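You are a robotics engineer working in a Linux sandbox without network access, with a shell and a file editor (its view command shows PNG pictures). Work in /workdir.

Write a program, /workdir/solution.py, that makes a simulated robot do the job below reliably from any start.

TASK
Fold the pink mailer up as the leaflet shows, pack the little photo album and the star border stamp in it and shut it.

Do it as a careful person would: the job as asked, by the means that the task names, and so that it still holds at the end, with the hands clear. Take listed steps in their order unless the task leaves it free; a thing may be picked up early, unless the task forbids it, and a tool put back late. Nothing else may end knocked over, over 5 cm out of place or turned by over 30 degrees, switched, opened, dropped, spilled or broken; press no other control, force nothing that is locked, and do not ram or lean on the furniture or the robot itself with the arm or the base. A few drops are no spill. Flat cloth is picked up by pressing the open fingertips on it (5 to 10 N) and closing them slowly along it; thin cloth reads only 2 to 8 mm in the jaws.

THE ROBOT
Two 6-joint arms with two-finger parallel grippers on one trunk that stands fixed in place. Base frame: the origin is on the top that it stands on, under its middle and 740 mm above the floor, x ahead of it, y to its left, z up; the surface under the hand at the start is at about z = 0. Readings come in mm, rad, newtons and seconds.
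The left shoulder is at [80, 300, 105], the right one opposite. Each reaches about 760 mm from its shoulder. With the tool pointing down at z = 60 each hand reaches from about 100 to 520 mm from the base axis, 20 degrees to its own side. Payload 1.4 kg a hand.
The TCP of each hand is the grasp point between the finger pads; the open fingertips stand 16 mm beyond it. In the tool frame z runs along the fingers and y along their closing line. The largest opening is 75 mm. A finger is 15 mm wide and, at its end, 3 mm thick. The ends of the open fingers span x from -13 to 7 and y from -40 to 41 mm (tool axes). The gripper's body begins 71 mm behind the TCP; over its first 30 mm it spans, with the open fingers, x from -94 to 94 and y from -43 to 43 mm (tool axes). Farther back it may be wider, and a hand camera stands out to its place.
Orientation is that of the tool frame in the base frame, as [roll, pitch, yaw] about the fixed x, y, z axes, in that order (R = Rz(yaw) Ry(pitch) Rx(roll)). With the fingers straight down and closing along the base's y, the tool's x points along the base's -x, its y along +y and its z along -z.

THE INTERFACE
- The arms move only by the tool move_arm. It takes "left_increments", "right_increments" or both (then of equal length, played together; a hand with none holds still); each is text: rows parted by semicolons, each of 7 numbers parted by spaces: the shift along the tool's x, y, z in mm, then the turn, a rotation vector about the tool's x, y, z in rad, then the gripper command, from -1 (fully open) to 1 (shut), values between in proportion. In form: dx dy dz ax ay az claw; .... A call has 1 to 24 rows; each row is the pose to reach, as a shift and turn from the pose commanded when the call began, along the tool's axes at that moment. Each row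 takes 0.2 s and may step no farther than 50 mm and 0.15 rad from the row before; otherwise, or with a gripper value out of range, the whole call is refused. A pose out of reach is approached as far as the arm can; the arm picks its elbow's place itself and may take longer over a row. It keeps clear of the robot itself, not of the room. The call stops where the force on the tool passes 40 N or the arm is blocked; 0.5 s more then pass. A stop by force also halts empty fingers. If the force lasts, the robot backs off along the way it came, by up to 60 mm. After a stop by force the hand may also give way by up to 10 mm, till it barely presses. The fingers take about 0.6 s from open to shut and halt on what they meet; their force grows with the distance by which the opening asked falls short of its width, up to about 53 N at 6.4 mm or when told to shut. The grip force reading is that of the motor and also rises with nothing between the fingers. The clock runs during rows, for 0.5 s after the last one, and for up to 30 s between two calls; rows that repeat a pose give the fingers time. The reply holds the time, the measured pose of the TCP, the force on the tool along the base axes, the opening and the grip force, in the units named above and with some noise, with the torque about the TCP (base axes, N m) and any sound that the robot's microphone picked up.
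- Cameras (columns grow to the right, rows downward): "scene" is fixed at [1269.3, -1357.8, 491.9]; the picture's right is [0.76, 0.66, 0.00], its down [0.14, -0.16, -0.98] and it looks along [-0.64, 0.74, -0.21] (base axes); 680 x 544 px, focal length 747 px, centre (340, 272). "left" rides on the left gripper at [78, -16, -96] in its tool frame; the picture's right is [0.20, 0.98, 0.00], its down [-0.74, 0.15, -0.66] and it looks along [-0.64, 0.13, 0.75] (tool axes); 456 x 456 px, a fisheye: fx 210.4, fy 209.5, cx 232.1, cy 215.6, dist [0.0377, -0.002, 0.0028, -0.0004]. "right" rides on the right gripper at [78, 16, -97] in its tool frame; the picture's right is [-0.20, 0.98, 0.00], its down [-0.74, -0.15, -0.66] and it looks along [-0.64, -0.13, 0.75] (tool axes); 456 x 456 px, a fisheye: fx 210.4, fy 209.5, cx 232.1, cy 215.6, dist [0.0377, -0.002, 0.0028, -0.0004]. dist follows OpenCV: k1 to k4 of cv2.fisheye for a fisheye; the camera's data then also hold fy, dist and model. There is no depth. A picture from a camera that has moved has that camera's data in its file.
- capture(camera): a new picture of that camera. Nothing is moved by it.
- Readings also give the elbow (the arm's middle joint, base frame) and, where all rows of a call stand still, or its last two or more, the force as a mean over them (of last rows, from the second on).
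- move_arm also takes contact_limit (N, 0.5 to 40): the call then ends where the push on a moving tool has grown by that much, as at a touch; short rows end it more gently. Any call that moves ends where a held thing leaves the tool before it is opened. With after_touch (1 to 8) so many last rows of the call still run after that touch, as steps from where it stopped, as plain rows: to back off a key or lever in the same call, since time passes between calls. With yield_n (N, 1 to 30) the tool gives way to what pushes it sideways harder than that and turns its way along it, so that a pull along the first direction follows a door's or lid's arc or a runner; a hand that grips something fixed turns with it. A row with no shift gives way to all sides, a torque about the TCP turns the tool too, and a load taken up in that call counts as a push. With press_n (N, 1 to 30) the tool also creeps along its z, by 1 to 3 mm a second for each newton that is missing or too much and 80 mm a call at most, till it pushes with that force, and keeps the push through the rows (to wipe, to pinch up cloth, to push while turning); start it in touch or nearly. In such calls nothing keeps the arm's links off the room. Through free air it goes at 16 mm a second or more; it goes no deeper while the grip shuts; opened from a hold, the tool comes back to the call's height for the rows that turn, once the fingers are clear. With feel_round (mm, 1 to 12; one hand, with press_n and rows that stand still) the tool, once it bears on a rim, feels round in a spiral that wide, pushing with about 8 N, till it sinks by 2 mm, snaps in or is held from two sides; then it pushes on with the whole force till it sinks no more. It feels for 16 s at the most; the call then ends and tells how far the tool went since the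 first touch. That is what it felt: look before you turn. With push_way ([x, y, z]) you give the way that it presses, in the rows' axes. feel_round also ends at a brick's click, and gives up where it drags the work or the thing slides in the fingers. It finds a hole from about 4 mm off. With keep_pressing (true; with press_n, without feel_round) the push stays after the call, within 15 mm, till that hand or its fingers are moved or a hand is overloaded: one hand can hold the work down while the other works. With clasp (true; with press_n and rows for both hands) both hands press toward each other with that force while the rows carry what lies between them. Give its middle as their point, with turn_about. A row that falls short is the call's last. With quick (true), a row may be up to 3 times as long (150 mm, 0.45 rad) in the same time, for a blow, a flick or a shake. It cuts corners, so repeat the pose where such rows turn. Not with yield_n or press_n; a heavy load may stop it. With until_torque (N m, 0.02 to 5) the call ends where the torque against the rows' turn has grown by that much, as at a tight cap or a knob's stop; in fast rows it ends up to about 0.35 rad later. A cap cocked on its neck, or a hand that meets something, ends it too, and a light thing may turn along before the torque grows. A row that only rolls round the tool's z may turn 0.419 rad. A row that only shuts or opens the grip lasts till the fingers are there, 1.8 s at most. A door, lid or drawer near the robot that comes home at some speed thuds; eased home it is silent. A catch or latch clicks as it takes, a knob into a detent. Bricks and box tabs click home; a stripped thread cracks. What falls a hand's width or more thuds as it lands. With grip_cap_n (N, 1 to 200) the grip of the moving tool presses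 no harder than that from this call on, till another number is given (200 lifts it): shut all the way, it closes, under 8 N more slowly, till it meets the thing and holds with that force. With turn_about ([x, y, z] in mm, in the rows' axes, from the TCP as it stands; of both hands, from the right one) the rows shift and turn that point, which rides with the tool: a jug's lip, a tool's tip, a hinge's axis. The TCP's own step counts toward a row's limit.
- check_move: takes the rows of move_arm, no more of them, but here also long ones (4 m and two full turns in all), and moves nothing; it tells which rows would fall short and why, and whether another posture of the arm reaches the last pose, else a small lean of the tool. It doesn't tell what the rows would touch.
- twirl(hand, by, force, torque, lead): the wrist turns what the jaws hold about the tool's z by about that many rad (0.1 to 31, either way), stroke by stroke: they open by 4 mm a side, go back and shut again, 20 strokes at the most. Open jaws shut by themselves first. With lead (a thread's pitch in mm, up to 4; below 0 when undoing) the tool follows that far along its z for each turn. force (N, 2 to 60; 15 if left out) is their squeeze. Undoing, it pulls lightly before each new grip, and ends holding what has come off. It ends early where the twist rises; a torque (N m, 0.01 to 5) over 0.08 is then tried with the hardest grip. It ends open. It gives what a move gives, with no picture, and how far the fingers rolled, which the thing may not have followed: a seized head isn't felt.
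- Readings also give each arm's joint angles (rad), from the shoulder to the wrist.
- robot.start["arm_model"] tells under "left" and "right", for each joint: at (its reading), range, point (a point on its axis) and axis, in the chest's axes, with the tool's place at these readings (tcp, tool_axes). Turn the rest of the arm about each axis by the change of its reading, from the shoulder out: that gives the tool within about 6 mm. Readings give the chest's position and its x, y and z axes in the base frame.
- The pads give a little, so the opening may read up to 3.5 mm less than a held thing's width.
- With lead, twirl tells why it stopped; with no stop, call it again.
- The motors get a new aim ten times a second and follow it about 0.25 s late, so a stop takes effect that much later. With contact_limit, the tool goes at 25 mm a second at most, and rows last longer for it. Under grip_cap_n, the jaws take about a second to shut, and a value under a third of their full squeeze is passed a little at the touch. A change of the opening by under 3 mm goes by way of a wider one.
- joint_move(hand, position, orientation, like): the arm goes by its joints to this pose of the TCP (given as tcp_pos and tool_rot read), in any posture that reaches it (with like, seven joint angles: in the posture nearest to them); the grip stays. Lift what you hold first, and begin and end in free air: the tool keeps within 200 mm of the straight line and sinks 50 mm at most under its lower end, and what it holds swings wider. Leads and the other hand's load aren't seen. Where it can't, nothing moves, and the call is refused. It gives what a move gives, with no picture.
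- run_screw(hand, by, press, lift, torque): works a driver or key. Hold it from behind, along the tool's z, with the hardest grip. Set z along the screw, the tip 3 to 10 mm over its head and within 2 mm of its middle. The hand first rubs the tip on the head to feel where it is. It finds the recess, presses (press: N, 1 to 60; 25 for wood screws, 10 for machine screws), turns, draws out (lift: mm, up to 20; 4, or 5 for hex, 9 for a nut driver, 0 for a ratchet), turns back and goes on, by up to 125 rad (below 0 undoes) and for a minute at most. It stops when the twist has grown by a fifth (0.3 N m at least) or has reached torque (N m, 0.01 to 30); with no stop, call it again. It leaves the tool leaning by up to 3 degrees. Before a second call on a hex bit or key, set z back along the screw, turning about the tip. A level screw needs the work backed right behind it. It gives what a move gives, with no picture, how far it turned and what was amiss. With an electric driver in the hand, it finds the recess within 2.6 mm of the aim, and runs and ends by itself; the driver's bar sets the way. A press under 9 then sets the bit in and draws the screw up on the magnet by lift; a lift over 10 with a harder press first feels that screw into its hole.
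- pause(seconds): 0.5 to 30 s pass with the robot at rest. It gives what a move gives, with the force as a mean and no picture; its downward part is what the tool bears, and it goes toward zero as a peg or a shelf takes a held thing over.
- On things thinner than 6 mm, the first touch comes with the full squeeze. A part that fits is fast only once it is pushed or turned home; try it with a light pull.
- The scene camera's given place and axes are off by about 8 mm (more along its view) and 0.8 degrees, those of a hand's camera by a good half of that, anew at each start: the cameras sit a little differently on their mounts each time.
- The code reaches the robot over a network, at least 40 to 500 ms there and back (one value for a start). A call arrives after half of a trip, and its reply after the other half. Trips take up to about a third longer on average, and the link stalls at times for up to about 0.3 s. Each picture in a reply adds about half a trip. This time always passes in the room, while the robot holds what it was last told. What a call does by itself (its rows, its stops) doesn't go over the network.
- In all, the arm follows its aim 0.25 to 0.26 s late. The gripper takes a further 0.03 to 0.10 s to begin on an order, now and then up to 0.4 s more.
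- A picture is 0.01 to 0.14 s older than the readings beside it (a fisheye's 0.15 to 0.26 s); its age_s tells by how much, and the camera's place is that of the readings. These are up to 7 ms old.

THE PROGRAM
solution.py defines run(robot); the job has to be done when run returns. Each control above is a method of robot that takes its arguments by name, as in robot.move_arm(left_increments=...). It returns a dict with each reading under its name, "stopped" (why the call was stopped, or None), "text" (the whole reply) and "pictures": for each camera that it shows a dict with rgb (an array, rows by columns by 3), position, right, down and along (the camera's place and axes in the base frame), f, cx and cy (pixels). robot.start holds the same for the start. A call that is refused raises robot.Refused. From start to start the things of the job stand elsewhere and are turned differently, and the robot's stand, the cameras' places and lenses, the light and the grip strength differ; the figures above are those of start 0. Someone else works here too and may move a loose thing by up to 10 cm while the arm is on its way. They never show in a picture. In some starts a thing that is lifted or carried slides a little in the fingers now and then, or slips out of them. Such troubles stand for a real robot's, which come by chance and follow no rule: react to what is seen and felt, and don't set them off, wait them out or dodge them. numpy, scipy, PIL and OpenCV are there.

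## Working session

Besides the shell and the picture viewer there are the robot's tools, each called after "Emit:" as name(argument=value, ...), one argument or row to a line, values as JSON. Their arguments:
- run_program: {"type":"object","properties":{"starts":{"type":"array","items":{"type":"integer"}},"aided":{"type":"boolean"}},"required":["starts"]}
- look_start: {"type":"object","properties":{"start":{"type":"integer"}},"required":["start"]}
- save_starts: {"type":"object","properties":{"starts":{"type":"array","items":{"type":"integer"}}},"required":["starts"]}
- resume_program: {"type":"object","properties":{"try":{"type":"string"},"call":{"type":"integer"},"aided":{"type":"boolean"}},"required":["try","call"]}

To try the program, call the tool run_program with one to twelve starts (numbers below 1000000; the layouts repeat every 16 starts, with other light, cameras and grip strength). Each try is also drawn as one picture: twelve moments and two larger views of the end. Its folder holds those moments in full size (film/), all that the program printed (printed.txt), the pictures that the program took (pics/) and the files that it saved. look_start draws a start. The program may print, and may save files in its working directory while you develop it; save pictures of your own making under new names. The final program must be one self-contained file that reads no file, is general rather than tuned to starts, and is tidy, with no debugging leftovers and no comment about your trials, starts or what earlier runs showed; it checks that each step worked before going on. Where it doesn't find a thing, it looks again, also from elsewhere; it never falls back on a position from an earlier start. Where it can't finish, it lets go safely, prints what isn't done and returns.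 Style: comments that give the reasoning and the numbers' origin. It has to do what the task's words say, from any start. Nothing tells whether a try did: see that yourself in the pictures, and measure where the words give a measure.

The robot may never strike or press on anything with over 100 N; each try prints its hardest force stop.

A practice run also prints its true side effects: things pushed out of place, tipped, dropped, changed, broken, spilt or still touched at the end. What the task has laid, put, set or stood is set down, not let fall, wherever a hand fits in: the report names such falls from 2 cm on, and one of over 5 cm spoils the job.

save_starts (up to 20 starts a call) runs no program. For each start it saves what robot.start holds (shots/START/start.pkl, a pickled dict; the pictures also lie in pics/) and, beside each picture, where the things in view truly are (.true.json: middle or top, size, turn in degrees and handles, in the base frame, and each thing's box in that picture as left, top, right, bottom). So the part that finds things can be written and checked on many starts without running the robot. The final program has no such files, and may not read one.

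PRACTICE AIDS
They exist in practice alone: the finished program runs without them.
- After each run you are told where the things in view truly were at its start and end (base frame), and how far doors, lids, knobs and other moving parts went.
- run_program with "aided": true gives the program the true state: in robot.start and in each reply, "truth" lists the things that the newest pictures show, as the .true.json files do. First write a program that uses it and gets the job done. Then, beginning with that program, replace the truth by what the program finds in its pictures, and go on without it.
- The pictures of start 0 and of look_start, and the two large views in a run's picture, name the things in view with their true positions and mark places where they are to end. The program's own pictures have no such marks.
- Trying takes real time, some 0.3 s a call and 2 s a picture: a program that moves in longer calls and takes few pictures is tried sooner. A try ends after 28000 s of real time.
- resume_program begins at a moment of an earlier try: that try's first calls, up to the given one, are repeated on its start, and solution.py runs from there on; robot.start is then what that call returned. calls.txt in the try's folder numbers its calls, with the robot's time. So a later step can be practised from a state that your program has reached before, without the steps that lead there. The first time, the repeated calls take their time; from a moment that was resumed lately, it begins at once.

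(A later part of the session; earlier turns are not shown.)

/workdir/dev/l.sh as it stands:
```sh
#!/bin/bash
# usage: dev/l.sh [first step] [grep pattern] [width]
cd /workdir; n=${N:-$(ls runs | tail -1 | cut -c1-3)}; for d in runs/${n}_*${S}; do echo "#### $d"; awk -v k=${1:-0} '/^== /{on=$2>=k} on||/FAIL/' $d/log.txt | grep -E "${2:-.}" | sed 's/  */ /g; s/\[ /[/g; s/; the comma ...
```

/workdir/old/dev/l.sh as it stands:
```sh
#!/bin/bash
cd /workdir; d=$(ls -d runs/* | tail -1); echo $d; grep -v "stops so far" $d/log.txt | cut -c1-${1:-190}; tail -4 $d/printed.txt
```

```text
truly, parts that move: pink mailer right inner wall turns from 90 (shut) to 0 (open) degrees: 0 at the start, 0 to 105.7 on the way, 87.7 at the end; pink mailer left inner wall turns from 90 (shut) to 0 (open) degrees: 0 at the start, 0 to 110.6 on the way, 88.9 at the end; pink mailer right front ear turns from 90 (shut) to 0 (open) degrees: -0 at the start, -0 to 150.1 on the way, 89.5 at the end; pink mailer right wall top turns from 90 (shut) to 0 (open) degrees: 0 at the start, -0.4 to 99.2 on the way, 91.6 at the end; pink mailer right outer wall turns from 90 (shut) to 0 (open) degrees: -0 at the start, -0 to 90.4 on the way, 89.6 at the end; pink mailer left wall top turns from 90 (shut) to 0 (open) degrees: 0 at the start, -0.1 to 95.2 on the way, 90.4 at the end; pink mailer left back ear turns from 90 (shut) to 0 (open) degrees: 0 at the start, -35.8 to 147.3 on the way, 89.5 at the end; pink mailer left outer wall turns from 90 (shut) to 0 (open) degrees: -0 at the start, -1.5 to 90.4 on the way, 89.6 at the end
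Trouble: the lid isn't shut.
Trouble: the mailer doesn't look as it should.

start 20: the program ran to its end; ended at 179 s after 88 calls; force stops 0; side effects: none; picture: runs/055_start20/film.png
truly, at the start (base frame, mm): pink mailer middle [256.0, 240.0, 2.0], turned 93.0 degrees; little photo album middle [266.0, -198.0, 10.0], turned 48.0 degrees; pink mailer inside top [252.0, 240.0, 3.0], turned 93.0 degrees; star border stamp middle [156.0, 486.0, 11.0], turned 178.0 degrees; pink mailer front wall middle [343.0, 245.0, 2.0], turned to 0.0 degrees (shut 90.0, open 0.0); pink mailer right front ear middle [336.0, 355.0, 2.0], turned to -0.0 degrees (shut 90.0, open 0.0); pink mailer right outer wall middle [248.0, 360.0, 2.0], turned to -0.0 degrees (shut 90.0, open 0.0); pink mailer left front ear middle [349.0, 135.0, 2.0], turned to -0.0 degrees (shut 90.0, open 0.0); pink mailer right wall top middle [246.0, 394.0, 2.0], turned to 0.0 degrees (shut 90.0, open 0.0); pink mailer right inner wall middle [244.0, 429.0, 2.0], turned to 0.0 degrees (shut 90.0, open 0.0); pink mailer left outer wall middle [263.0, 120.0, 2.0], turned to -0.0 degrees (shut 90.0, open 0.0); pink mailer back wall middle [168.0, 235.0, 2.0], turned to -0.0 degrees (shut 90.0, open 0.0); pink mailer right back ear middle [163.0, 344.0, 2.0], turned to 0.0 degrees (shut 90.0, open 0.0); pink mailer left wall top middle [265.0, 85.0, 2.0], turned to 0.0 degrees (shut 90.0, open 0.0); pink mailer left inner wall middle [267.0, 51.0, 2.0], turned to 0.0 degrees (shut 90.0, open 0.0); pink mailer left back ear middle [176.0, 125.0, 2.0], turned to 0.0 degrees (shut 90.0, open 0.0)
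truly, at the end (base frame, mm): pink mailer middle [256.0, 240.0, 2.0], turned 93.0 degrees; little photo album middle [238.0, -300.0, 10.0], turned -1.0 degrees; pink mailer inside top [252.0, 240.0, 3.0], turned 93.0 degrees; star border stamp middle [156.0, 486.0, 11.0], turned 178.0 degrees; pink mailer front wall middle [343.0, 245.0, 2.0], turned to 0.0 degrees (shut 90.0, open 0.0); pink mailer back wall middle [168.0, 235.0, 2.0], turned to -0.0 degrees (shut 90.0, open 0.0); pink mailer right front ear middle [336.0, 355.0, 2.0], turned to -0.0 degrees (shut 90.0, open 0.0); pink mailer right outer wall middle [248.0, 360.0, 2.0], turned to -0.0 degrees (shut 90.0, open 0.0); pink mailer left front ear middle [349.0, 135.0, 2.0], turned to -0.0 degrees (shut 90.0, open 0.0); pink mailer left outer wall middle [263.0, 120.0, 2.0], turned to -0.0 degrees (shut 90.0, open 0.0); pink mailer right back ear middle [163.0, 344.0, 2.0], turned to 0.0 degrees (shut 90.0, open 0.0); pink mailer left wall top middle [265.0, 85.0, 2.0], turned to 0.0 degrees (shut 90.0, open 0.0); pink mailer left back ear middle [176.0, 125.0, 2.0], turned to 0.0 degrees (shut 90.0, open 0.0); pink mailer right inner wall middle [244.0, 429.0, 2.0], turned to 0.0 degrees (shut 90.0, open 0.0); pink mailer left inner wall middle [267.0, 51.0, 2.0], turned to 0.0 degrees (shut 90.0, open 0.0); pink mailer lid middle [82.0, 229.0, 2.0], turned to -0.0 degrees (shut 90.0, open 0.0)
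truly, parts that move: pink mailer front wall turns from 90 (shut) to 0 (open) degrees: 0 at the start, 0 to 0 on the way, 0 at the end; pink mailer right front ear turns from 90 (shut) to 0 (open) degrees: -0 at the start, -0 to -0 on the way, -0 at the end; pink mailer right outer wall turns from 90 (shut) to 0 (open) degrees: -0 at the start, -0 to -0 on the way, -0 at the end; pink mailer left front ear turns from 90 (shut) to 0 (open) degrees: -0 at the start, -0 to -0 on the way, -0 at the end; pink mailer right wall top turns from 90 (shut) to 0 (open) degrees: 0 at the start, 0 to 0 on the way, 0 at the end; pink mailer right inner wall turns from 90 (shut) to 0 (open) degrees: 0 at the start, 0 to 0 on the way, 0 at the end; pink mailer left outer wall turns from 90 (shut) to 0 (open) degrees: -0 at the start, -0 to -0 on the way, -0 at the end; pink mailer back wall turns from 90 (shut) to 0 (open) degrees: -0 at the start, -0 to -0 on the way, -0 at the end
Trouble: the robot refused a move: row 3 steps farther than a row can; nothing moved.
Trouble: the robot refused a move: row 3 steps farther than a row can; nothing moved.
Trouble: the robot refused a move: row 3 steps farther than a row can; nothing moved.

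start 22: the program ran to its end; ended at 873 s after 458 calls; force stops 0; side effects: none; picture: runs/055_start22/film.png
truly, at the start (base frame, mm): pink mailer middle [246.0, -171.0, 2.0], turned 80.0 degrees; little photo album middle [334.0, -546.0, 10.0], turned -24.0 degrees; pink mailer inside top [242.0, -171.0, 3.0], turned 80.0 degrees; star border stamp middle [223.0, 124.0, 11.0], turned -39.0 degrees; pink mailer left inner wall middle [214.0, -358.0, 2.0], turned to 0.0 degrees (shut 90.0, open 0.0); pink mailer left wall top middle [220.0, -324.0, 2.0], turned to 0.0 degrees (shut 90.0, open 0.0); pink mailer left outer wall middle [226.0, -289.0, 2.0], turned to -0.0 degrees (shut 90.0, open 0.0); pink mailer left back ear middle [142.0, -265.0, 2.0], turned to 0.0 degrees (shut 90.0, open 0.0); pink mailer left front ear middle [313.0, -294.0, 2.0], turned to -0.0 degrees (shut 90.0, open 0.0); pink mailer right inner wall middle [279.0, 15.0, 2.0], turned to 0.0 degrees (shut 90.0, open 0.0); pink mailer left lid wing middle [57.0, -240.0, 2.0], turned to 0.0 degrees (shut 90.0, open 0.0); pink mailer right wall top middle [273.0, -19.0, 2.0], turned to 0.0 degrees (shut 90.0, open 0.0); pink mailer right outer wall middle [267.0, -53.0, 2.0], turned to -0.0 degrees (shut 90.0, open 0.0); pink mailer right front ear middle [350.0, -78.0, 2.0], turned to -0.0 degrees (shut 90.0, open 0.0); pink mailer back wall middle [159.0, -156.0, 2.0], turned to -0.0 degrees (shut 90.0, open 0.0); pink mailer front wall middle [332.0, -186.0, 2.0], turned to 0.0 degrees (shut 90.0, open 0.0)
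truly, at the end (base frame, mm): pink mailer middle [260.0, 1.0, 2.0], turned 76.0 degrees; little photo album middle [256.0, 4.0, 13.0], turned 75.0 degrees; star border stamp middle [256.0, 4.0, 34.0], turned -104.0 degrees; pink mailer right wall top middle [281.0, 84.0, 65.0], turned to 88.9 degrees (shut 90.0, open 0.0); pink mailer left wall top middle [240.0, -81.0, 65.0], turned to 90.4 degrees (shut 90.0, open 0.0); pink mailer right outer wall middle [282.0, 87.0, 33.0], turned to 89.6 degrees (shut 90.0, open 0.0); pink mailer right inner wall middle [280.0, 80.0, 34.0], turned to 90.5 degrees (shut 90.0, open 0.0); pink mailer right lid wing middle [278.0, 74.0, 40.0], turned to 95.3 degrees (shut 90.0, open 0.0); pink mailer left outer wall middle [239.0, -84.0, 33.0], turned to 89.6 degrees (shut 90.0, open 0.0); pink mailer left inner wall middle [241.0, -78.0, 34.0], turned to 88.9 degrees (shut 90.0, open 0.0); pink mailer left lid wing middle [242.0, -71.0, 41.0], turned to 95.4 degrees (shut 90.0, open 0.0); pink mailer tuck flap middle [313.0, -12.0, 35.0], turned to 89.9 degrees (shut 90.0, open 0.0); pink mailer front wall middle [316.0, -12.0, 33.0], turned to 87.9 degrees (shut 90.0, open 0.0); pink mailer lid middle [260.0, 2.0, 64.0], turned to 89.7 degrees (shut 90.0, open 0.0); pink mailer back wall middle [206.0, 15.0, 33.0], turned to 91.2 degrees (shut 90.0, open 0.0)
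truly, parts that move: pink mailer left inner wall turns from 90 (shut) to 0 (open) degrees: 0 at the start, -0.1 to 107.9 on the way, 88.9 at the end; pink mailer left wall top turns from 90 (shut) to 0 (open) degrees: 0 at the start, -0.1 to 99.1 on the way, 90.4 at the end; pink mailer left outer wall turns from 90 (shut) to 0 (open) degrees: -0 at the start, -1.8 to 90.4 on the way, 89.6 at the end; pink mailer left back ear turns from 90 (shut) to 0 (open) degrees: 0 at the start, -28.3 to 147.2 on the way, 89.5 at the end; pink mailer left front ear turns from 90 (shut) to 0 (open) degrees: -0 at the start, -0 to 151.1 on the way, 89.5 at the end; pink mailer right inner wall turns from 90 (shut) to 0 (open) degrees: 0 at the start, -0.1 to 109.2 on the way, 90.5 at the end; pink mailer left lid wing turns from 90 (shut) to 0 (open) degrees: 0 at the start, 0 to 160.8 on the way, 95.4 at the end; pink mailer right wall top turns from 90 (shut) to 0 (open) degrees: 0 at the start, -0.3 to 99.1 on the way, 88.9 at the end

start 23: the program ran to its end; ended at 879 s after 496 calls; force stops 0; side effects: none; picture: runs/055_start23/film.png
truly, at the start (base frame, mm): pink mailer middle [187.0, 49.0, 2.0], turned 111.0 degrees; little photo album middle [185.0, -390.0, 10.0], turned -99.0 degrees; pink mailer inside top [183.0, 47.0, 3.0], turned 111.0 degrees; star border stamp middle [189.0, 399.0, 11.0], turned -89.0 degrees; pink mailer right inner wall middle [118.0, 225.0, 2.0], turned to 0.0 degrees (shut 90.0, open 0.0); pink mailer left inner wall middle [256.0, -127.0, 2.0], turned to 0.0 degrees (shut 90.0, open 0.0); pink mailer right front ear middle [227.0, 183.0, 2.0], turned to -0.0 degrees (shut 90.0, open 0.0); pink mailer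 right wall top middle [130.0, 193.0, 2.0], turned to 0.0 degrees (shut 90.0, open 0.0); pink mailer left wall top middle [243.0, -95.0, 2.0], turned to 0.0 degrees (shut 90.0, open 0.0); pink mailer right outer wall middle [143.0, 161.0, 2.0], turned to -0.0 degrees (shut 90.0, open 0.0); pink mailer left outer wall middle [231.0, -63.0, 2.0], turned to -0.0 degrees (shut 90.0, open 0.0); pink mailer left back ear middle [146.0, -85.0, 2.0], turned to 0.0 degrees (shut 90.0, open 0.0); pink mailer left lid wing middle [61.0, -108.0, 2.0], turned to 0.0 degrees (shut 90.0, open 0.0); pink mailer right back ear middle [66.0, 120.0, 2.0], turned to 0.0 degrees (shut 90.0, open 0.0); pink mailer left front ear middle [308.0, -22.0, 2.0], turned to -0.0 degrees (shut 90.0, open 0.0); pink mailer front wall middle [268.0, 81.0, 2.0], turned to 0.0 degrees (shut 90.0, open 0.0)
truly, at the end (base frame, mm): little photo album middle [265.0, 18.0, 13.0], turned -104.0 degrees; pink mailer right wall top middle [282.0, 84.0, 65.0], turned to 90.0 degrees (shut 90.0, open 0.0); pink mailer left wall top middle [242.0, -82.0, 65.0], turned to 85.6 degrees (shut 90.0, open 0.0); pink mailer right lid wing middle [284.0, 73.0, 65.0], turned to 94.2 degrees (shut 90.0, open 0.0); pink mailer right outer wall middle [283.0, 87.0, 33.0], turned to 89.6 degrees (shut 90.0, open 0.0); pink mailer left lid wing middle [249.0, -73.0, 65.0], turned to 95.5 degrees (shut 90.0, open 0.0); pink mailer left outer wall middle [241.0, -85.0, 33.0], turned to 89.6 degrees (shut 90.0, open 0.0); pink mailer tuck flap middle [311.0, -11.0, 80.0], turned to 103.3 degrees (shut 90.0, open 0.0); pink mailer lid middle [257.0, 2.0, 86.0], turned to 65.5 degrees (shut 90.0, open 0.0); pink mailer front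 wall middle [318.0, -12.0, 33.0], turned to 88.0 degrees (shut 90.0, open 0.0); pink mailer back wall middle [208.0, 14.0, 33.0], turned to 91.2 degrees (shut 90.0, open 0.0)
truly, parts that move: pink mailer right inner wall turns from 90 (shut) to 0 (open) degrees: 0 at the start, 0 to 113 on the way, 89.3 at the end; pink mailer left inner wall turns from 90 (shut) to 0 (open) degrees: 0 at the start, -0.1 to 109.2 on the way, 93.8 at the end; pink mailer right front ear turns from 90 (shut) to 0 (open) degrees: -0 at the start, -0 to 152 on the way, 89.5 at the end; pink mailer right wall top turns from 90 (shut) to 0 (open) degrees: 0 at the start, -0.4 to 99.1 on the way, 90 at the end; pink mailer left wall top turns from 90 (shut) to 0 (open) degrees: 0 at the start, -0.1 to 98.7 on the way, 85.6 at the end; pink mailer right outer wall turns from 90 (shut) to 0 (open) degrees: -0 at the start, -0 to 90.4 on the way, 89.6 at the end; pink mailer left outer wall turns from 90 (shut) to 0 (open) degrees: -0 at the start, -1.4 to 90.4 on the way, 89.6 at the end; pink mailer left back ear turns from 90 (shut) to 0 (open) degrees: 0 at the start, -43.3 to 151.7 on the way, 89.5 at the end
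Trouble: the stamp isn't between the fingers.
Trouble: the stamp isn't where it was.
Trouble: the lid isn't shut.
Trouble: the mailer doesn't look as it should.
Trouble: the mailer doesn't look as it should.

start 24: the program ran to its end; ended at 395 s after 198 calls; force stops 0; side effects: swap box front is still touched; picture: runs/055_start24/film.png
truly, at the start (base frame, mm): pink mailer middle [295.0, -117.0, 2.0], turned 69.0 degrees; little photo album middle [102.0, -598.0, 10.0], turned -101.0 degrees; pink mailer inside top [291.0, -115.0, 3.0], turned 69.0 degrees; star border stamp middle [251.0, 150.0, 11.0], turned -120.0 degrees; pink mailer left front ear middle [336.0, -251.0, 2.0], turned to -0.0 degrees (shut 90.0, open 0.0); pink mailer front wall middle [377.0, -149.0, 2.0], turned to 0.0 degrees (shut 90.0, open 0.0); pink mailer left outer wall middle [251.0, -228.0, 2.0], turned to -0.0 degrees (shut 90.0, open 0.0); pink mailer left wall top middle [238.0, -261.0, 2.0], turned to 0.0 degrees (shut 90.0, open 0.0); pink mailer left inner wall middle [226.0, -293.0, 2.0], turned to 0.0 degrees (shut 90.0, open 0.0); pink mailer right inner wall middle [364.0, 59.0, 2.0], turned to 0.0 degrees (shut 90.0, open 0.0); pink mailer left back ear middle [174.0, -187.0, 2.0], turned to 0.0 degrees (shut 90.0, open 0.0); pink mailer right front ear middle [416.0, -46.0, 2.0], turned to -0.0 degrees (shut 90.0, open 0.0); pink mailer right wall top middle [352.0, 27.0, 2.0], turned to 0.0 degrees (shut 90.0, open 0.0); pink mailer back wall middle [213.0, -85.0, 2.0], turned to -0.0 degrees (shut 90.0, open 0.0); pink mailer right outer wall middle [339.0, -5.0, 2.0], turned to -0.0 degrees (shut 90.0, open 0.0); pink mailer right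 back ear middle [255.0, 17.0, 2.0], turned to 0.0 degrees (shut 90.0, open 0.0)
truly, at the end (base frame, mm): pink mailer middle [275.0, 38.0, 56.0], turned 107.0 degrees; little photo album middle [102.0, -598.0, 10.0], turned -101.0 degrees; pink mailer inside top [273.0, 37.0, 53.0], turned 107.0 degrees; star border stamp middle [250.0, 293.0, 11.0], turned 1.0 degrees; pink mailer right front ear middle [249.0, 145.0, 138.0], turned to 0.0 degrees (shut 90.0, open 0.0); pink mailer front wall middle [281.0, 40.0, 139.0], turned to 37.6 degrees (shut 90.0, open 0.0); pink mailer right outer wall middle [240.0, 153.0, 56.0], turned to -0.5 degrees (shut 90.0, open 0.0); pink mailer right wall top middle [230.0, 186.0, 56.0], turned to -0.1 degrees (shut 90.0, open 0.0); pink mailer left inner wall middle [330.0, -143.0, 56.0], turned to 0.0 degrees (shut 90.0, open 0.0); pink mailer right inner wall middle [221.0, 219.0, 56.0], turned to -0.0 degrees (shut 90.0, open 0.0); pink mailer right back ear middle [198.0, 129.0, 2.0], turned to 0.2 degrees (shut 90.0, open 0.0); pink mailer back wall middle [228.0, 24.0, 2.0], turned to 71.7 degrees (shut 90.0, open 0.0); pink mailer left wall top middle [320.0, -110.0, 56.0], turned to -0.0 degrees (shut 90.0, open 0.0); pink mailer left front ear middle [313.0, -65.0, 138.0], turned to 0.7 degrees (shut 90.0, open 0.0); pink mailer right lid wing middle [116.0, 94.0, 2.0], turned to 0.1 degrees (shut 90.0, open 0.0); pink mailer left outer wall middle [310.0, -77.0, 56.0], turned to -0.1 degrees (shut 90.0, open 0.0)
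truly, parts that move: pink mailer left front ear turns from 90 (shut) to 0 (open) degrees: -0 at the start, -0 to 0.7 on the way, 0.7 at the end; pink mailer front wall turns from 90 (shut) to 0 (open) degrees: 0 at the start, 0 to 99.9 on the way, 37.6 at the end; pink mailer left outer wall turns from 90 (shut) to 0 (open) degrees: -0 at the start, -0.1 to 2.5 on the way, -0.1 at the end; pink mailer left wall top turns from 90 (shut) to 0 (open) degrees: 0 at the start, 0 to 0 on the way, -0 at the end; pink mailer left inner wall turns from 90 (shut) to 0 (open) degrees: 0 at the start, 0 to 0 on the way, 0 at the end; pink mailer right inner wall turns from 90 (shut) to 0 (open) degrees: 0 at the start, 0 to 0 on the way, -0 at the end; pink mailer left back ear turns from 90 (shut) to 0 (open) degrees: 0 at the start, 0 to 0.3 on the way, 0.3 at the end; pink mailer right front ear turns from 90 (shut) to 0 (open) degrees: -0 at the start, -0 to -0 on the way, 0 at the end
Trouble: the left arm was stopped: stopped in row 6 (left hand): the arm was blocked (forearm on something outside); the commanded pose is now the measured one.

start 26: the program ran to its end; ended at 1057 s after 519 calls; force stops 1, the hardest at 40 N; side effects: none; picture: runs/055_start26/film.png
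truly, at the start (base frame, mm): pink mailer middle [304.0, -202.0, 2.0], turned 99.0 degrees; little photo album middle [218.0, -629.0, 10.0], turned -162.0 degrees; pink mailer inside top [300.0, -203.0, 3.0], turned 99.0 degrees; star border stamp middle [324.0, 240.0, 11.0], turned 154.0 degrees; pink mailer left front ear middle [406.0, -298.0, 2.0], turned to -0.0 degrees (shut 90.0, open 0.0); pink mailer left outer wall middle [322.0, -321.0, 2.0], turned to -0.0 degrees (shut 90.0, open 0.0); pink mailer left wall top middle [327.0, -355.0, 2.0], turned to 0.0 degrees (shut 90.0, open 0.0); pink mailer front wall middle [390.0, -189.0, 2.0], turned to 0.0 degrees (shut 90.0, open 0.0); pink mailer left inner wall middle [332.0, -389.0, 2.0], turned to 0.0 degrees (shut 90.0, open 0.0); pink mailer left back ear middle [234.0, -324.0, 2.0], turned to 0.0 degrees (shut 90.0, open 0.0); pink mailer back wall middle [217.0, -215.0, 2.0], turned to -0.0 degrees (shut 90.0, open 0.0); pink mailer right front ear middle [373.0, -80.0, 2.0], turned to -0.0 degrees (shut 90.0, open 0.0); pink mailer right outer wall middle [286.0, -83.0, 2.0], turned to -0.0 degrees (shut 90.0, open 0.0); pink mailer left lid wing middle [146.0, -327.0, 2.0], turned to 0.0 degrees (shut 90.0, open 0.0); pink mailer right back ear middle [202.0, -106.0, 2.0], turned to 0.0 degrees (shut 90.0, open 0.0); pink mailer right wall top middle [281.0, -49.0, 2.0], turned to 0.0 degrees (shut 90.0, open 0.0)
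truly, at the end (base frame, mm): pink mailer middle [265.0, -4.0, 2.0], turned 76.0 degrees; little photo album middle [264.0, -2.0, 13.0], turned -104.0 degrees; star border stamp middle [264.0, -7.0, 34.0], turned 76.0 degrees; pink mailer left wall top middle [245.0, -86.0, 65.0], turned to 89.8 degrees (shut 90.0, open 0.0); pink mailer right wall top middle [285.0, 79.0, 64.0], turned to 93.6 degrees (shut 90.0, open 0.0); pink mailer left outer wall middle [245.0, -90.0, 33.0], turned to 89.6 degrees (shut 90.0, open 0.0); pink mailer right outer wall middle [286.0, 82.0, 33.0], turned to 89.6 degrees (shut 90.0, open 0.0); pink mailer left inner wall middle [246.0, -83.0, 34.0], turned to 89.6 degrees (shut 90.0, open 0.0); pink mailer left lid wing middle [248.0, -76.0, 41.0], turned to 95.2 degrees (shut 90.0, open 0.0); pink mailer right lid wing middle [283.0, 70.0, 41.0], turned to 93.8 degrees (shut 90.0, open 0.0); pink mailer tuck flap middle [318.0, -16.0, 36.0], turned to 90.6 degrees (shut 90.0, open 0.0); pink mailer lid middle [265.0, -4.0, 65.0], turned to 88.8 degrees (shut 90.0, open 0.0); pink mailer front wall middle [322.0, -17.0, 33.0], turned to 87.3 degrees (shut 90.0, open 0.0); pink mailer back wall middle [211.0, 9.0, 33.0], turned to 91.2 degrees (shut 90.0, open 0.0)
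truly, parts that move: pink mailer left front ear turns from 90 (shut) to 0 (open) degrees: -0 at the start, -0 to 148.3 on the way, 89.5 at the end; pink mailer left outer wall turns from 90 (shut) to 0 (open) degrees: -0 at the start, -1.8 to 90.4 on the way, 89.6 at the end; pink mailer left wall top turns from 90 (shut) to 0 (open) degrees: 0 at the start, -0.1 to 98.9 on the way, 89.8 at the end; pink mailer front wall turns from 90 (shut) to 0 (open) degrees: 0 at the start, -5 to 108.9 on the way, 87.3 at the end; pink mailer left inner wall turns from 90 (shut) to 0 (open) degrees: 0 at the start, 0 to 109.2 on the way, 89.6 at the end; pink mailer left back ear turns from 90 (shut) to 0 (open) degrees: 0 at the start, -38.4 to 150.5 on the way, 89.5 at the end; pink mailer back wall turns from 90 (shut) to 0 (open) degrees: -0 at the start, -0.1 to 150.6 on the way, 91.2 at the end; pink mailer right front ear turns from 90 (shut) to 0 (open) degrees: -0 at the start, -0 to 150.7 on the way, 89.5 at the end
Trouble: the stamp isn't between the fingers.
Trouble: the stamp isn't where it was.
Trouble: the right arm was stopped: stopped in row 9 (right hand): the force on the tool passed its limit at 40 N (the readings are from after the stop); the commanded pose is now the measured one.
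Trouble: the album isn't between the fingers.

start 27: the program ran to its end; ended at 943 s after 462 calls; force stops 0; side effects: none; picture: runs/055_start27/film.png
truly, at the start (base frame, mm): pink mailer middle [224.0, -24.0, 2.0], turned 68.0 degrees; little photo album middle [201.0, -413.0, 10.0], turned 134.0 degrees; pink mailer inside top [220.0, -22.0, 3.0], turned 68.0 degrees; star border stamp middle [283.0, 299.0, 11.0], turned 151.0 degrees; pink mailer right inner wall middle [295.0, 151.0, 2.0], turned to 0.0 degrees (shut 90.0, open 0.0); pink mailer right wall top middle [282.0, 120.0, 2.0], turned to 0.0 degrees (shut 90.0, open 0.0); pink mailer right outer wall middle [269.0, 87.0, 2.0], turned to -0.0 degrees (shut 90.0, open 0.0); pink mailer right front ear middle [345.0, 45.0, 2.0], turned to -0.0 degrees (shut 90.0, open 0.0); pink mailer right back ear middle [185.0, 111.0, 2.0], turned to 0.0 degrees (shut 90.0, open 0.0); pink mailer left inner wall middle [152.0, -199.0, 2.0], turned to 0.0 degrees (shut 90.0, open 0.0); pink mailer left wall top middle [165.0, -167.0, 2.0], turned to 0.0 degrees (shut 90.0, open 0.0); pink mailer left front ear middle [262.0, -158.0, 2.0], turned to -0.0 degrees (shut 90.0, open 0.0); pink mailer right lid wing middle [100.0, 135.0, 2.0], turned to 0.0 degrees (shut 90.0, open 0.0); pink mailer left outer wall middle [178.0, -135.0, 2.0], turned to -0.0 degrees (shut 90.0, open 0.0); pink mailer front wall middle [305.0, -57.0, 2.0], turned to 0.0 degrees (shut 90.0, open 0.0); pink mailer back wall middle [142.0, 10.0, 2.0], turned to -0.0 degrees (shut 90.0, open 0.0)
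truly, at the end (base frame, mm): pink mailer left wall top middle [251.0, -85.0, 64.0], turned to 92.4 degrees (shut 90.0, open 0.0); pink mailer right wall top middle [293.0, 80.0, 65.0], turned to 89.9 degrees (shut 90.0, open 0.0); pink mailer left outer wall middle [250.0, -89.0, 33.0], turned to 89.6 degrees (shut 90.0, open 0.0); pink mailer right outer wall middle [294.0, 83.0, 33.0], turned to 89.6 degrees (shut 90.0, open 0.0); pink mailer right inner wall middle [292.0, 76.0, 34.0], turned to 89.4 degrees (shut 90.0, open 0.0); pink mailer front wall middle [328.0, -17.0, 33.0], turned to 86.8 degrees (shut 90.0, open 0.0); pink mailer tuck flap middle [324.0, -16.0, 33.0], turned to 88.8 degrees (shut 90.0, open 0.0); pink mailer lid middle [272.0, -3.0, 63.0], turned to 90.7 degrees (shut 90.0, open 0.0); pink mailer back wall middle [218.0, 11.0, 33.0], turned to 91.2 degrees (shut 90.0, open 0.0)
truly, parts that move: pink mailer right inner wall turns from 90 (shut) to 0 (open) degrees: 0 at the start, 0 to 113.9 on the way, 89.4 at the end; pink mailer right wall top turns from 90 (shut) to 0 (open) degrees: 0 at the start, -0.3 to 98.4 on the way, 89.9 at the end; pink mailer right outer wall turns from 90 (shut) to 0 (open) degrees: -0 at the start, -1.2 to 90.4 on the way, 89.6 at the end; pink mailer right front ear turns from 90 (shut) to 0 (open) degrees: -0 at the start, -0 to 147.7 on the way, 89.5 at the end; pink mailer right back ear turns from 90 (shut) to 0 (open) degrees: 0 at the start, -41.8 to 151 on the way, 89.5 at the end; pink mailer left inner wall turns from 90 (shut) to 0 (open) degrees: 0 at the start, 0 to 109.9 on the way, 86.9 at the end; pink mailer left wall top turns from 90 (shut) to 0 (open) degrees: 0 at the start, -0.1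 to 99 on the way, 92.4 at the end; pink mailer left front ear turns from 90 (shut) to 0 (open) degrees: -0 at the start, -0 to 151.5 on the way, 89.5 at the end
Trouble: the lid isn't shut.
Trouble: the flap isn't between the fingers.
Trouble: the flap isn't between the fingers.

start 29: the program ran to its end; ended at 876 s after 470 calls; force stops 0; side effects: none; picture: runs/055_start29/film.png
truly, at the start (base frame, mm): pink mailer middle [271.0, 178.0, 2.0], turned 76.0 degrees; little photo album middle [266.0, -150.0, 10.0], turned -7.0 degrees; pink mailer inside top [267.0, 179.0, 3.0], turned 76.0 degrees; star border stamp middle [58.0, 536.0, 11.0], turned -148.0 degrees; pink mailer right front ear middle [382.0, 264.0, 2.0], turned to -0.0 degrees (shut 90.0, open 0.0); pink mailer right wall top middle [308.0, 328.0, 2.0], turned to 0.0 degrees (shut 90.0, open 0.0); pink mailer right outer wall middle [300.0, 294.0, 2.0], turned to -0.0 degrees (shut 90.0, open 0.0); pink mailer right inner wall middle [316.0, 362.0, 2.0], turned to 0.0 degrees (shut 90.0, open 0.0); pink mailer front wall middle [356.0, 157.0, 2.0], turned to -0.0 degrees (shut 90.0, open 0.0); pink mailer right back ear middle [213.0, 305.0, 2.0], turned to 0.0 degrees (shut 90.0, open 0.0); pink mailer back wall middle [186.0, 199.0, 2.0], turned to -0.0 degrees (shut 90.0, open 0.0); pink mailer left front ear middle [329.0, 50.0, 2.0], turned to -0.0 degrees (shut 90.0, open 0.0); pink mailer right lid wing middle [125.0, 317.0, 2.0], turned to 0.0 degrees (shut 90.0, open 0.0); pink mailer left outer wall middle [243.0, 61.0, 2.0], turned to -0.0 degrees (shut 90.0, open 0.0); pink mailer lid middle [102.0, 219.0, 2.0], turned to -0.0 degrees (shut 90.0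, open 0.0); pink mailer left back ear middle [161.0, 92.0, 2.0], turned to 0.0 degrees (shut 90.0, open 0.0)
truly, at the end (base frame, mm): pink mailer middle [269.0, -9.0, 2.0], turned 75.0 degrees; little photo album middle [266.0, -8.0, 13.0], turned 75.0 degrees; star border stamp middle [267.0, -14.0, 34.0], turned 75.0 degrees; pink mailer right wall top middle [290.0, 73.0, 65.0], turned to 87.7 degrees (shut 90.0, open 0.0); pink mailer left wall top middle [247.0, -91.0, 65.0], turned to 90.1 degrees (shut 90.0, open 0.0); pink mailer left front ear middle [279.0, -100.0, 33.0], turned to 89.5 degrees (shut 90.0, open 0.0); pink mailer right outer wall middle [291.0, 77.0, 33.0], turned to 89.6 degrees (shut 90.0, open 0.0); pink mailer left outer wall middle [246.0, -95.0, 33.0], turned to 89.6 degrees (shut 90.0, open 0.0); pink mailer right inner wall middle [289.0, 70.0, 34.0], turned to 91.6 degrees (shut 90.0, open 0.0); pink mailer right lid wing middle [287.0, 64.0, 40.0], turned to 93.9 degrees (shut 90.0, open 0.0); pink mailer left inner wall middle [248.0, -88.0, 34.0], turned to 89.3 degrees (shut 90.0, open 0.0); pink mailer left lid wing middle [249.0, -82.0, 40.0], turned to 94.7 degrees (shut 90.0, open 0.0); pink mailer tuck flap middle [321.0, -23.0, 34.0], turned to 89.5 degrees (shut 90.0, open 0.0); pink mailer front wall middle [325.0, -24.0, 33.0], turned to 87.3 degrees (shut 90.0, open 0.0); pink mailer lid middle [268.0, -9.0, 63.0], turned to 90.0 degrees (shut 90.0, open 0.0); pink mailer back wall middle [215.0, 5.0, 33.0], turned to 91.2 degrees (shut 90.0, open 0.0)
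truly, parts that move: pink mailer right front ear turns from 90 (shut) to 0 (open) degrees: -0 at the start, -0 to 150.2 on the way, 89.5 at the end; pink mailer right wall top turns from 90 (shut) to 0 (open) degrees: 0 at the start, -0.4 to 99 on the way, 87.7 at the end; pink mailer right outer wall turns from 90 (shut) to 0 (open) degrees: -0 at the start, -1.7 to 90.4 on the way, 89.6 at the end; pink mailer right inner wall turns from 90 (shut) to 0 (open) degrees: 0 at the start, -0.1 to 108.4 on the way, 91.6 at the end; pink mailer front wall turns from 90 (shut) to 0 (open) degrees: -0 at the start, -5.3 to 107.5 on the way, 87.3 at the end; pink mailer right back ear turns from 90 (shut) to 0 (open) degrees: 0 at the start, -29.4 to 151.2 on the way, 89.5 at the end; pink mailer back wall turns from 90 (shut) to 0 (open) degrees: -0 at the start, -0.1 to 148.6 on the way, 91.2 at the end; pink mailer left front ear turns from 90 (shut) to 0 (open) degrees: -0 at the start, -0 to 150 on the way, 89.5 at the end
```

```bash
cd /workdir; dev/l.sh 0 'FAIL|END|end|REFUS' 200
```

```text
#### runs/055_start17
 [166] REFUSED the robot refused a move: row 6 steps farther than a row can; nothing moved
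FAIL Failed('the robot refused a move: row 6 steps farther than a row can; nothing moved') [('attempt', 1477), ('clear_hands', 1467), ('wait', 779)]
[169] end [240 -17 -3] F=10
Trouble: the left arm was stopped: stopped in row 8 (left hand): the force on the tool passed its limit at 40 N (the readings are from after the stop); the commanded pose is now the measured one.
#### runs/055_start18
[465] END t=877 [259 1 15] B=91 f=90 F=88 L=90 w-=96 w+=94
#### runs/055_start19
 [482] REFUSED the robot refused a move: row 5 steps farther than a row can; nothing moved
FAIL Failed('the robot refused a move: row 5 steps farther than a row can; nothing moved') [('attempt', 1477), ('clear_hands', 1465), ('withdraw', 784)]
[485] end [243 14 -22] B=91 f=37 F=87 L=53 w-=93 w+=93
Trouble: the lid isn't shut.
Trouble: the mailer doesn't look as it should.
#### runs/055_start20
 [64] REFUSED the robot refused a move: row 3 steps farther than a row can; nothing moved
 [73] REFUSED the robot refused a move: row 3 steps farther than a row can; nothing moved
 [82] REFUSED the robot refused a move: row 3 steps farther than a row can; nothing moved
FAIL Failed('the robot refused a move: row 3 steps farther than a row can; nothing moved') [('attempt', 1474), ('make_room', 1013), ('hand_for', 942)]
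[88] end [256 240 3] 
Trouble: the robot refused a move: row 3 steps farther than a row can; nothing moved.
Trouble: the robot refused a move: row 3 steps farther than a row can; nothing moved.
Trouble: the robot refused a move: row 3 steps farther than a row can; nothing moved.
#### runs/055_start22
[458] END t=873 [260 1 -14] B=91 f=90 F=88 L=90 w-=95 w+=95
#### runs/055_start23
 [304] right hand would fall short: row 13 (row 13: joint 4, 6 at its end (1 is at the shoulder); short by 8.0 mm and 3.299 rad; another posture of the arm reaches the last pose
 [338] left hand would fall short: row 12 (row 12: joint 4, 6 at its end (1 is at the shoulder); short by 9.0 mm and 3.386 rad; another posture of the arm reaches the last pose)
 [340] left hand would fall short: row 11 (row 11: joint 4, 6 at its end (1 is at the shoulder); short by 9.0 mm and 3.421 rad; another posture of the arm reaches the last pose)
 [368] left hand would fall short: row 12 (row 12: joint 4, 6 at its end (1 is at the shoulder); short by 9.0 mm and 3.403 rad; another posture of the arm reaches the last pose)
 [369] left hand would fall short: row 13, 14 (row 13: joint 4, 6 at its end (1 is at the shoulder); short by 9.0 mm and 3.386 rad; another posture of the arm reaches the last p
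 [370] left hand would fall short: row 11 (row 11: joint 4, 6 at its end (1 is at the shoulder); short by 9.0 mm and 3.421 rad; another posture of the arm reaches the last pose)
FAIL Failed("the mailer doesn't look as it should") [('attempt', 1474), ('shut_lid', 1400), ('bend_flap', 1387)]
[496] end [262 1 -14] B=91 f=103 F=88 L=66 in-=94 top-=86 w-=96 w+=94
Trouble: the stamp isn't where it was.
Trouble: the lid isn't shut.
Trouble: the mailer doesn't look as it should.
Trouble: the mailer doesn't look as it should.
#### runs/055_start24
FAIL Failed('the left arm was stopped: stopped in row 6 (left hand): the arm was blocked (forearm on something outside)
[198] end [275 38 17] tilt 72 B=72 F=38
Trouble: the left arm was stopped: stopped in row 6 (left hand): the arm was blocked (forearm on something outside); the commanded pose is now the measured one.
#### runs/055_start26
[519] END t=1056 [265 -4 -14] B=91 f=91 F=87 L=89 in+=86 top+=94 w-=95 w+=94
Trouble: the stamp isn't between the fingers.
Trouble: the stamp isn't where it was.
Trouble: the right arm was stopped: stopped in row 9 (right hand): the force on the tool passed its limit at 40 N (the readings are from after the stop); the commanded pose is now the measured one.
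Trouble: the album isn't between the fingers.
#### runs/055_start27
FAIL Failed("the flap isn't between the fingers") [('attempt', 1474), ('shut_lid', 1400), ('bend_flap', 1387)]
[462] end [272 -3 -14] B=91 f=89 F=87 L=91 w-=95 w+=95
Trouble: the lid isn't shut.
Trouble: the flap isn't between the fingers.
Trouble: the flap isn't between the fingers.
#### runs/055_start29
[470] END t=876 [269 -9 -15] B=91 f=90 F=87 L=90 w-=95 w+=94
```

```bash
cd /workdir && S=t17 dev/l.sh 3 . 150 | head -24; S=t24 dev/l.sh 5 . 150 | head -12;  S=t20 dev/l.sh 2 . 120 | head -8
```

```text
#### runs/055_start17
== 3 settle call 63 t=113
[65] fit r [265.5 -161.1 -13 ] s 0.86 n 350 | d [1.1 -0 0 ] 
 [72] felt 4.2 r [-10.7 0.2 2.3] err [-0.7 0.2 4.3] F [-1 -1.7 13 ] gap 0.0
[76] fit r [257 -37.8 -5.7] s 0.73 n 330 | d [3.6 0.2 0.3] 
 [83] felt 5.0 r [-11 0.1 3.5] err [-1 0.2 5.5] F [-0.4 -2.2 12.2] gap 0.0
[87] fit r [254.3 -19.6 -4.2] s 0.76 n 349 | d [4.8 -0.6 0.8] 
 [119] felt 6.0 l [9.7 23.9 4.9] err [-0.3 0.7 3 ] F [1.3 -2.4 8.3] gap 0.0
 [154] felt 5.7 r [10.2 24.3 4 ] err [0.2 1.2 4.8] F [0.7 -1.2 12.7] gap 0.0
cal [251.3 -19.1 -3.5] true [240 -17 -3] n 28 miss [1 1 4 2 2 1 3 2 1 2 1 2 1 1 1 2 4 1 3 2 2 1 2 1 1 4 1 1] cam [3.4 -0.6 -9.7] [8.4 1.5 -3.4]
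== 4 lift_front call 157 t=245
[160] fit l [253 -17.9 -3.4] s 0.66 n 341 F=-0 | d [1.7 1.1 0.1] F=0
 [164] stopped in row 8 (left hand): the force on the tool passed its limit at 40 N (the readings are from after the stop)
 [166] REFUSED the robot refused a move: row 6 steps farther than a row can; nothing moved
FAIL Failed('the robot refused a move: row 6 steps farther than a row can; nothing moved') [('attempt', 1477), ('clear_hands', 1467), ('wait', 779)]
[169] end [240 -17 -3] F=10
Trouble: the left arm was stopped: stopped in row 8 (left hand): the force on the tool passed its limit at 40 N (the readings are from after the stop); the commanded pose is now the measured one.
#### runs/055_start24
== 5 start_back call 180 t=357
[182] fit l [248.6 -7.3 -14.8] s 0.78 n 345 F=57 | d [0.5 0 -0.8] F=58
[188] fit r [362.2 18.3 -3.1] s 0.81 n 343 F=89 | d [2.1 -3.4 -0.2] F=88
 [194] the left forearm leant on something, up to 69 N
 [194] hardest press of base, trunk or arm so far: 56 N
 [194] stopped in row 6 (left hand): the arm was blocked (forearm on something outside)
 [195] the left forearm leant on something, up to 57 N
 [195] hardest press of base, trunk or arm so far: 56 N
 [195] stopped in row 6 (left hand): the arm was blocked (forearm on something outside)
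FAIL Failed('the left arm was stopped: stopped in row 6 (left hand): the arm was blocked (forearm on something outside)
[198] end [275 38 17] tilt 72 B=72 F=38
#### runs/055_start20
== 2 make_room stamp call 58 t=102
[61] stamp 0.45 [418 587 183] true (156.0, 486.0, 11.0, 178.0, 0)
[63] stamp 0.37 [383 -37 271] true (156.0, 486.0, 11.0, 178.0, 0)
 [64] REFUSED the robot refused a move: row 3 steps farther than a row can; nothing moved
[70] stamp 0.44 [417 586 183] true (156.0, 486.0, 11.0, 178.0, 0)
[72] stamp 0.39 [383 -37 271] true (156.0, 486.0, 11.0, 178.0, 0)
 [73] REFUSED the robot refused a move: row 3 steps farther than a row can; nothing moved
```

```bash
cd /workdir && for s in 19 23 22; do S=t$s dev/l.sh 15 . 130 | grep -v Trouble | sed 's/ e \[[^]]*\]//; s/ be-=.*//' | head -15; done; for s in 18 26 27 29; do S=t$s dev/l.sh 15 'shut_lid . |fit.*L=[4-9]' 130 | grep -v Trouble | sed 's/ e \[[^]]*\]//; s/ be-=.*//; s/shut_lid//' | sed -n '3,5p;9,10p'; done
```

```text
#### runs/055_start19
== 15 shut_lid call 439 t=825
[442] fit r [302.7 -1.4 -0.2] s 0.67 n 269 B=88 f=-3 F=89 L=1 | d [0.9 -1.7 -0.9] B=88 f=-1 F=88 L=0
[446] fit l [258 0 -15.5] s 0.69 n 257 B=88 F=89 | d [-0.8 -1.3 -2.2] B=88 F=88
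[454] shut_lid r [-70 -2 193] F [-1 -1 2] g70 [258 1 -14] B=88 f=47 F=88
[456] shut_lid r [-24 -15 162] F [2 3 10] g34 [258 1 -14] f=63 L=28
[459] shut_lid r [28 -11 96] F [3 0 2] g36 [248 4 -19] f=52 L=80
[461] shut_lid r [34 -8 85] F [2 -2 1] g37 [248 4 -20] f=50 L=83
[463] shut_lid r [48 -6 77] F [-1 3 11] g39 [248 4 -20] f=29 L=86
[465] shut_lid r [48 -5 74] F [-2 3 16] g39 [248 4 -19] f=16
[467] shut_lid r [25 60 129] F [-1 -1 -1] g40 [248 4 -19] f=37 L=55
[471] fit r [249 3.3 -22.3] s 0.76 n 210 B=88 f=34 F=89 L=58 | d [3.2 -0 -2 ] B=91 f=38 F=87 L=53
[475] fit l [242.3 6.6 -22.5] s 0.32 n 206 B=88 f=-4 F=89 L=29 | d [1.5 -1.7 -0.2] B=91 f=37 F=87 L=53
[477] fit l [241 6 -23.3] s 0.07 n 193 B=88 f=-11 F=89 L=25 | d [0.1 -2.3 -1.1] B=91 f=37 F=87 L=53
[479] fit l [241.1 6.5 -22.6] s -0.10 n 268 B=88 f=70 F=89 L=-10 | d [0.3 -1.8 -0.3] B=91 f=37 F=87 L=53
#### runs/055_start23
== 15 shut_lid call 439 t=787
[442] fit r [305.4 -2.1 -0.2] s 0.68 n 275 B=86 f=-3 F=89 L=1 | d [2.6 0.2 0 ] B=87 f=-1 F=88 L=0
[446] fit l [258 -1.3 -15.4] s 0.70 n 261 B=86 F=89 | d [0.2 -1 -1.2] B=87 F=88
[454] shut_lid r [-71 -4 193] F [-1 -1 3] g71 [258 -0 -14] B=87 f=47 F=88
[456] shut_lid r [-38 -10 153] F [-0 2 4] g34 [258 -0 -14] f=123 L=11
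[459] shut_lid r [14 -12 104] F [-0 0 4] g33 [258 -0 -14] B=91 f=133 L=49
[461] shut_lid r [27 -11 90] F [-2 -0 2] g38 [259 -0 -14] f=124 L=63
[463] shut_lid r [38 -8 82] F [-7 10 24] g40 [259 -0 -14] f=100 L=77
[465] shut_lid r [37 -7 79] F [-5 10 32] g40 [259 -0 -14] w+=95
[467] shut_lid r [25 60 129] F [-1 1 -2] g40 [259 -0 -14] f=103 L=66 w+=94
[471] fit r [263.6 -0.8 -16.6] s 0.47 n 188 B=86 f=94 F=89 L=70 | d [4.8 -0.4 -2.4] B=91 f=103 F=88 L=66
[475] fit r [260.6 0.2 -13.6] s 0.24 n 197 B=86 f=-6 F=89 L=28 | d [1.8 0.5 0.6] B=91 f=103 F=88 L=66
[477] fit r [261.8 -0.3 -14.4] s 0.27 n 183 B=86 f=-10 F=89 L=25 | d [3 0 -0.2] B=91 f=103 F=88 L=66
[479] fit r [261 -0 -13.8] s 0.22 n 200 B=86 f=-12 F=89 L=28 | d [2.2 0.3 0.4] B=91 f=103 F=88 L=66
#### runs/055_start22
== 15 shut_lid call 424 t=807
[427] fit r [306.2 -1.3 -0.3] s 0.70 n 274 B=87 f=-2 F=88 L=1 | d [0.8 -0.7 0 ] B=87 f=-1 F=88 L=1
[431] fit l [259.1 1.2 -15.8] s 0.68 n 257 B=87 F=88 | d [-1.2 -0.2 -1.4] B=87 F=88
[439] shut_lid r [-70 -5 193] F [-1 -2 1] g71 [260 0 -14] B=87 f=46 F=88 L=-1
[441] shut_lid r [-34 -11 153] F [1 2 6] g34 [260 0 -14] f=124 L=14
[444] shut_lid r [15 -14 104] F [-1 -0 4] g36 [260 1 -14] B=90 f=131 L=51
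[446] shut_lid r [27 -13 90] F [-2 0 1] g36 [260 1 -14] B=91 f=126 L=64
[448] shut_lid r [45 -10 75] F [-1 0 3] g40 [260 0 -14] f=92 L=88
[450] shut_lid r [45 -9 69] F [-0 -1 7] g40 [260 0 -14] f=88 L=91
[452] shut_lid r [26 59 127] F [-1 -0 -2] g40 [260 0 -14] L=90
[456] fit r [264.7 -0.9 -16.4] s 0.53 n 175 B=87 f=66 F=88 L=87 | d [4.3 -1.3 -2.1] B=91 f=90 F=88 L=90
[458] END t=873 [260 1 -14] B=91 f=90 F=88 L=90 w-=95 w+=95
{'album': (256.0, 4.0, 13.0, 75.0, 0), 'stamp': (256.0, 4.0, 34.0, -104.0, 0)}
[444]  l [-40 -8 152] F [0 2 2] g34 [256 -1 14] f=127 L=9
[447]  l [17 -10 102] F [-0 -1 4] g36 [256 -1 14] B=90 f=130 L=53
[449]  l [26 -11 93] F [-0 2 0] g37 [255 -1 14] f=122 L=63
[457]  l [25 60 128] F [1 -0 -0] g40 [264 2 15] L=90
[463] fit l [266.8 1.8 16.8] s 0.69 n 174 B=87 f=66 F=89 L=89 | d [2.7 -0.3 2.2] B=91 f=90 F=88 L=90
[498]  r [-37 -10 153] F [1 2 3] g34 [259 1 -15] f=125 L=10
[501]  r [13 -12 103] F [0 1 2] g39 [259 1 -15] B=91 f=133 L=50
[503]  r [21 -13 93] F [-2 3 1] g40 [259 2 -14] f=128 L=60
[511]  r [26 60 128] F [1 -1 -0] g39 [269 -5 -15] L=89
[517] fit r [272.3 -4.8 -14.7] s 0.68 n 194 B=87 f=64 F=89 L=87 | d [3 0.6 0.2] B=91 f=91 F=87 L=89
[426]  r [-39 -11 153] F [0 3 3] g34 [254 -1 -15] f=122 L=10
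[429]  r [16 -12 101] F [0 1 4] g37 [254 -1 -15] B=91 f=130 L=52
[431]  r [22 -12 94] F [-2 1 1] g41 [253 0 -14] f=127 L=59
[439]  r [25 61 126] F [-0 1 -1] g40 [263 -6 -15] 
[445] fit r [268 -6.9 -17.8] s 0.46 n 165 B=86 f=66 F=87 L=87 | d [4.9 -1 -3 ] B=91 f=89 F=87 L=91
[449]  r [-36 -10 154] F [0 1 5] g35 [255 1 -14] f=120 L=14
[452]  r [15 -12 101] F [2 -0 3] g34 [256 1 -14] B=91 f=133 L=53
[454]  r [25 -12 91] F [2 0 1] g41 [255 1 -14] f=118 L=64
[462]  r [28 60 128] F [1 -1 -0] g39 [263 -3 -13] L=90
[468] fit r [267.2 -3.4 -15.2] s 0.54 n 177 B=87 f=67 F=88 L=88 | d [3.9 -0.3 -2.6] B=91 f=90 F=87 L=90
```

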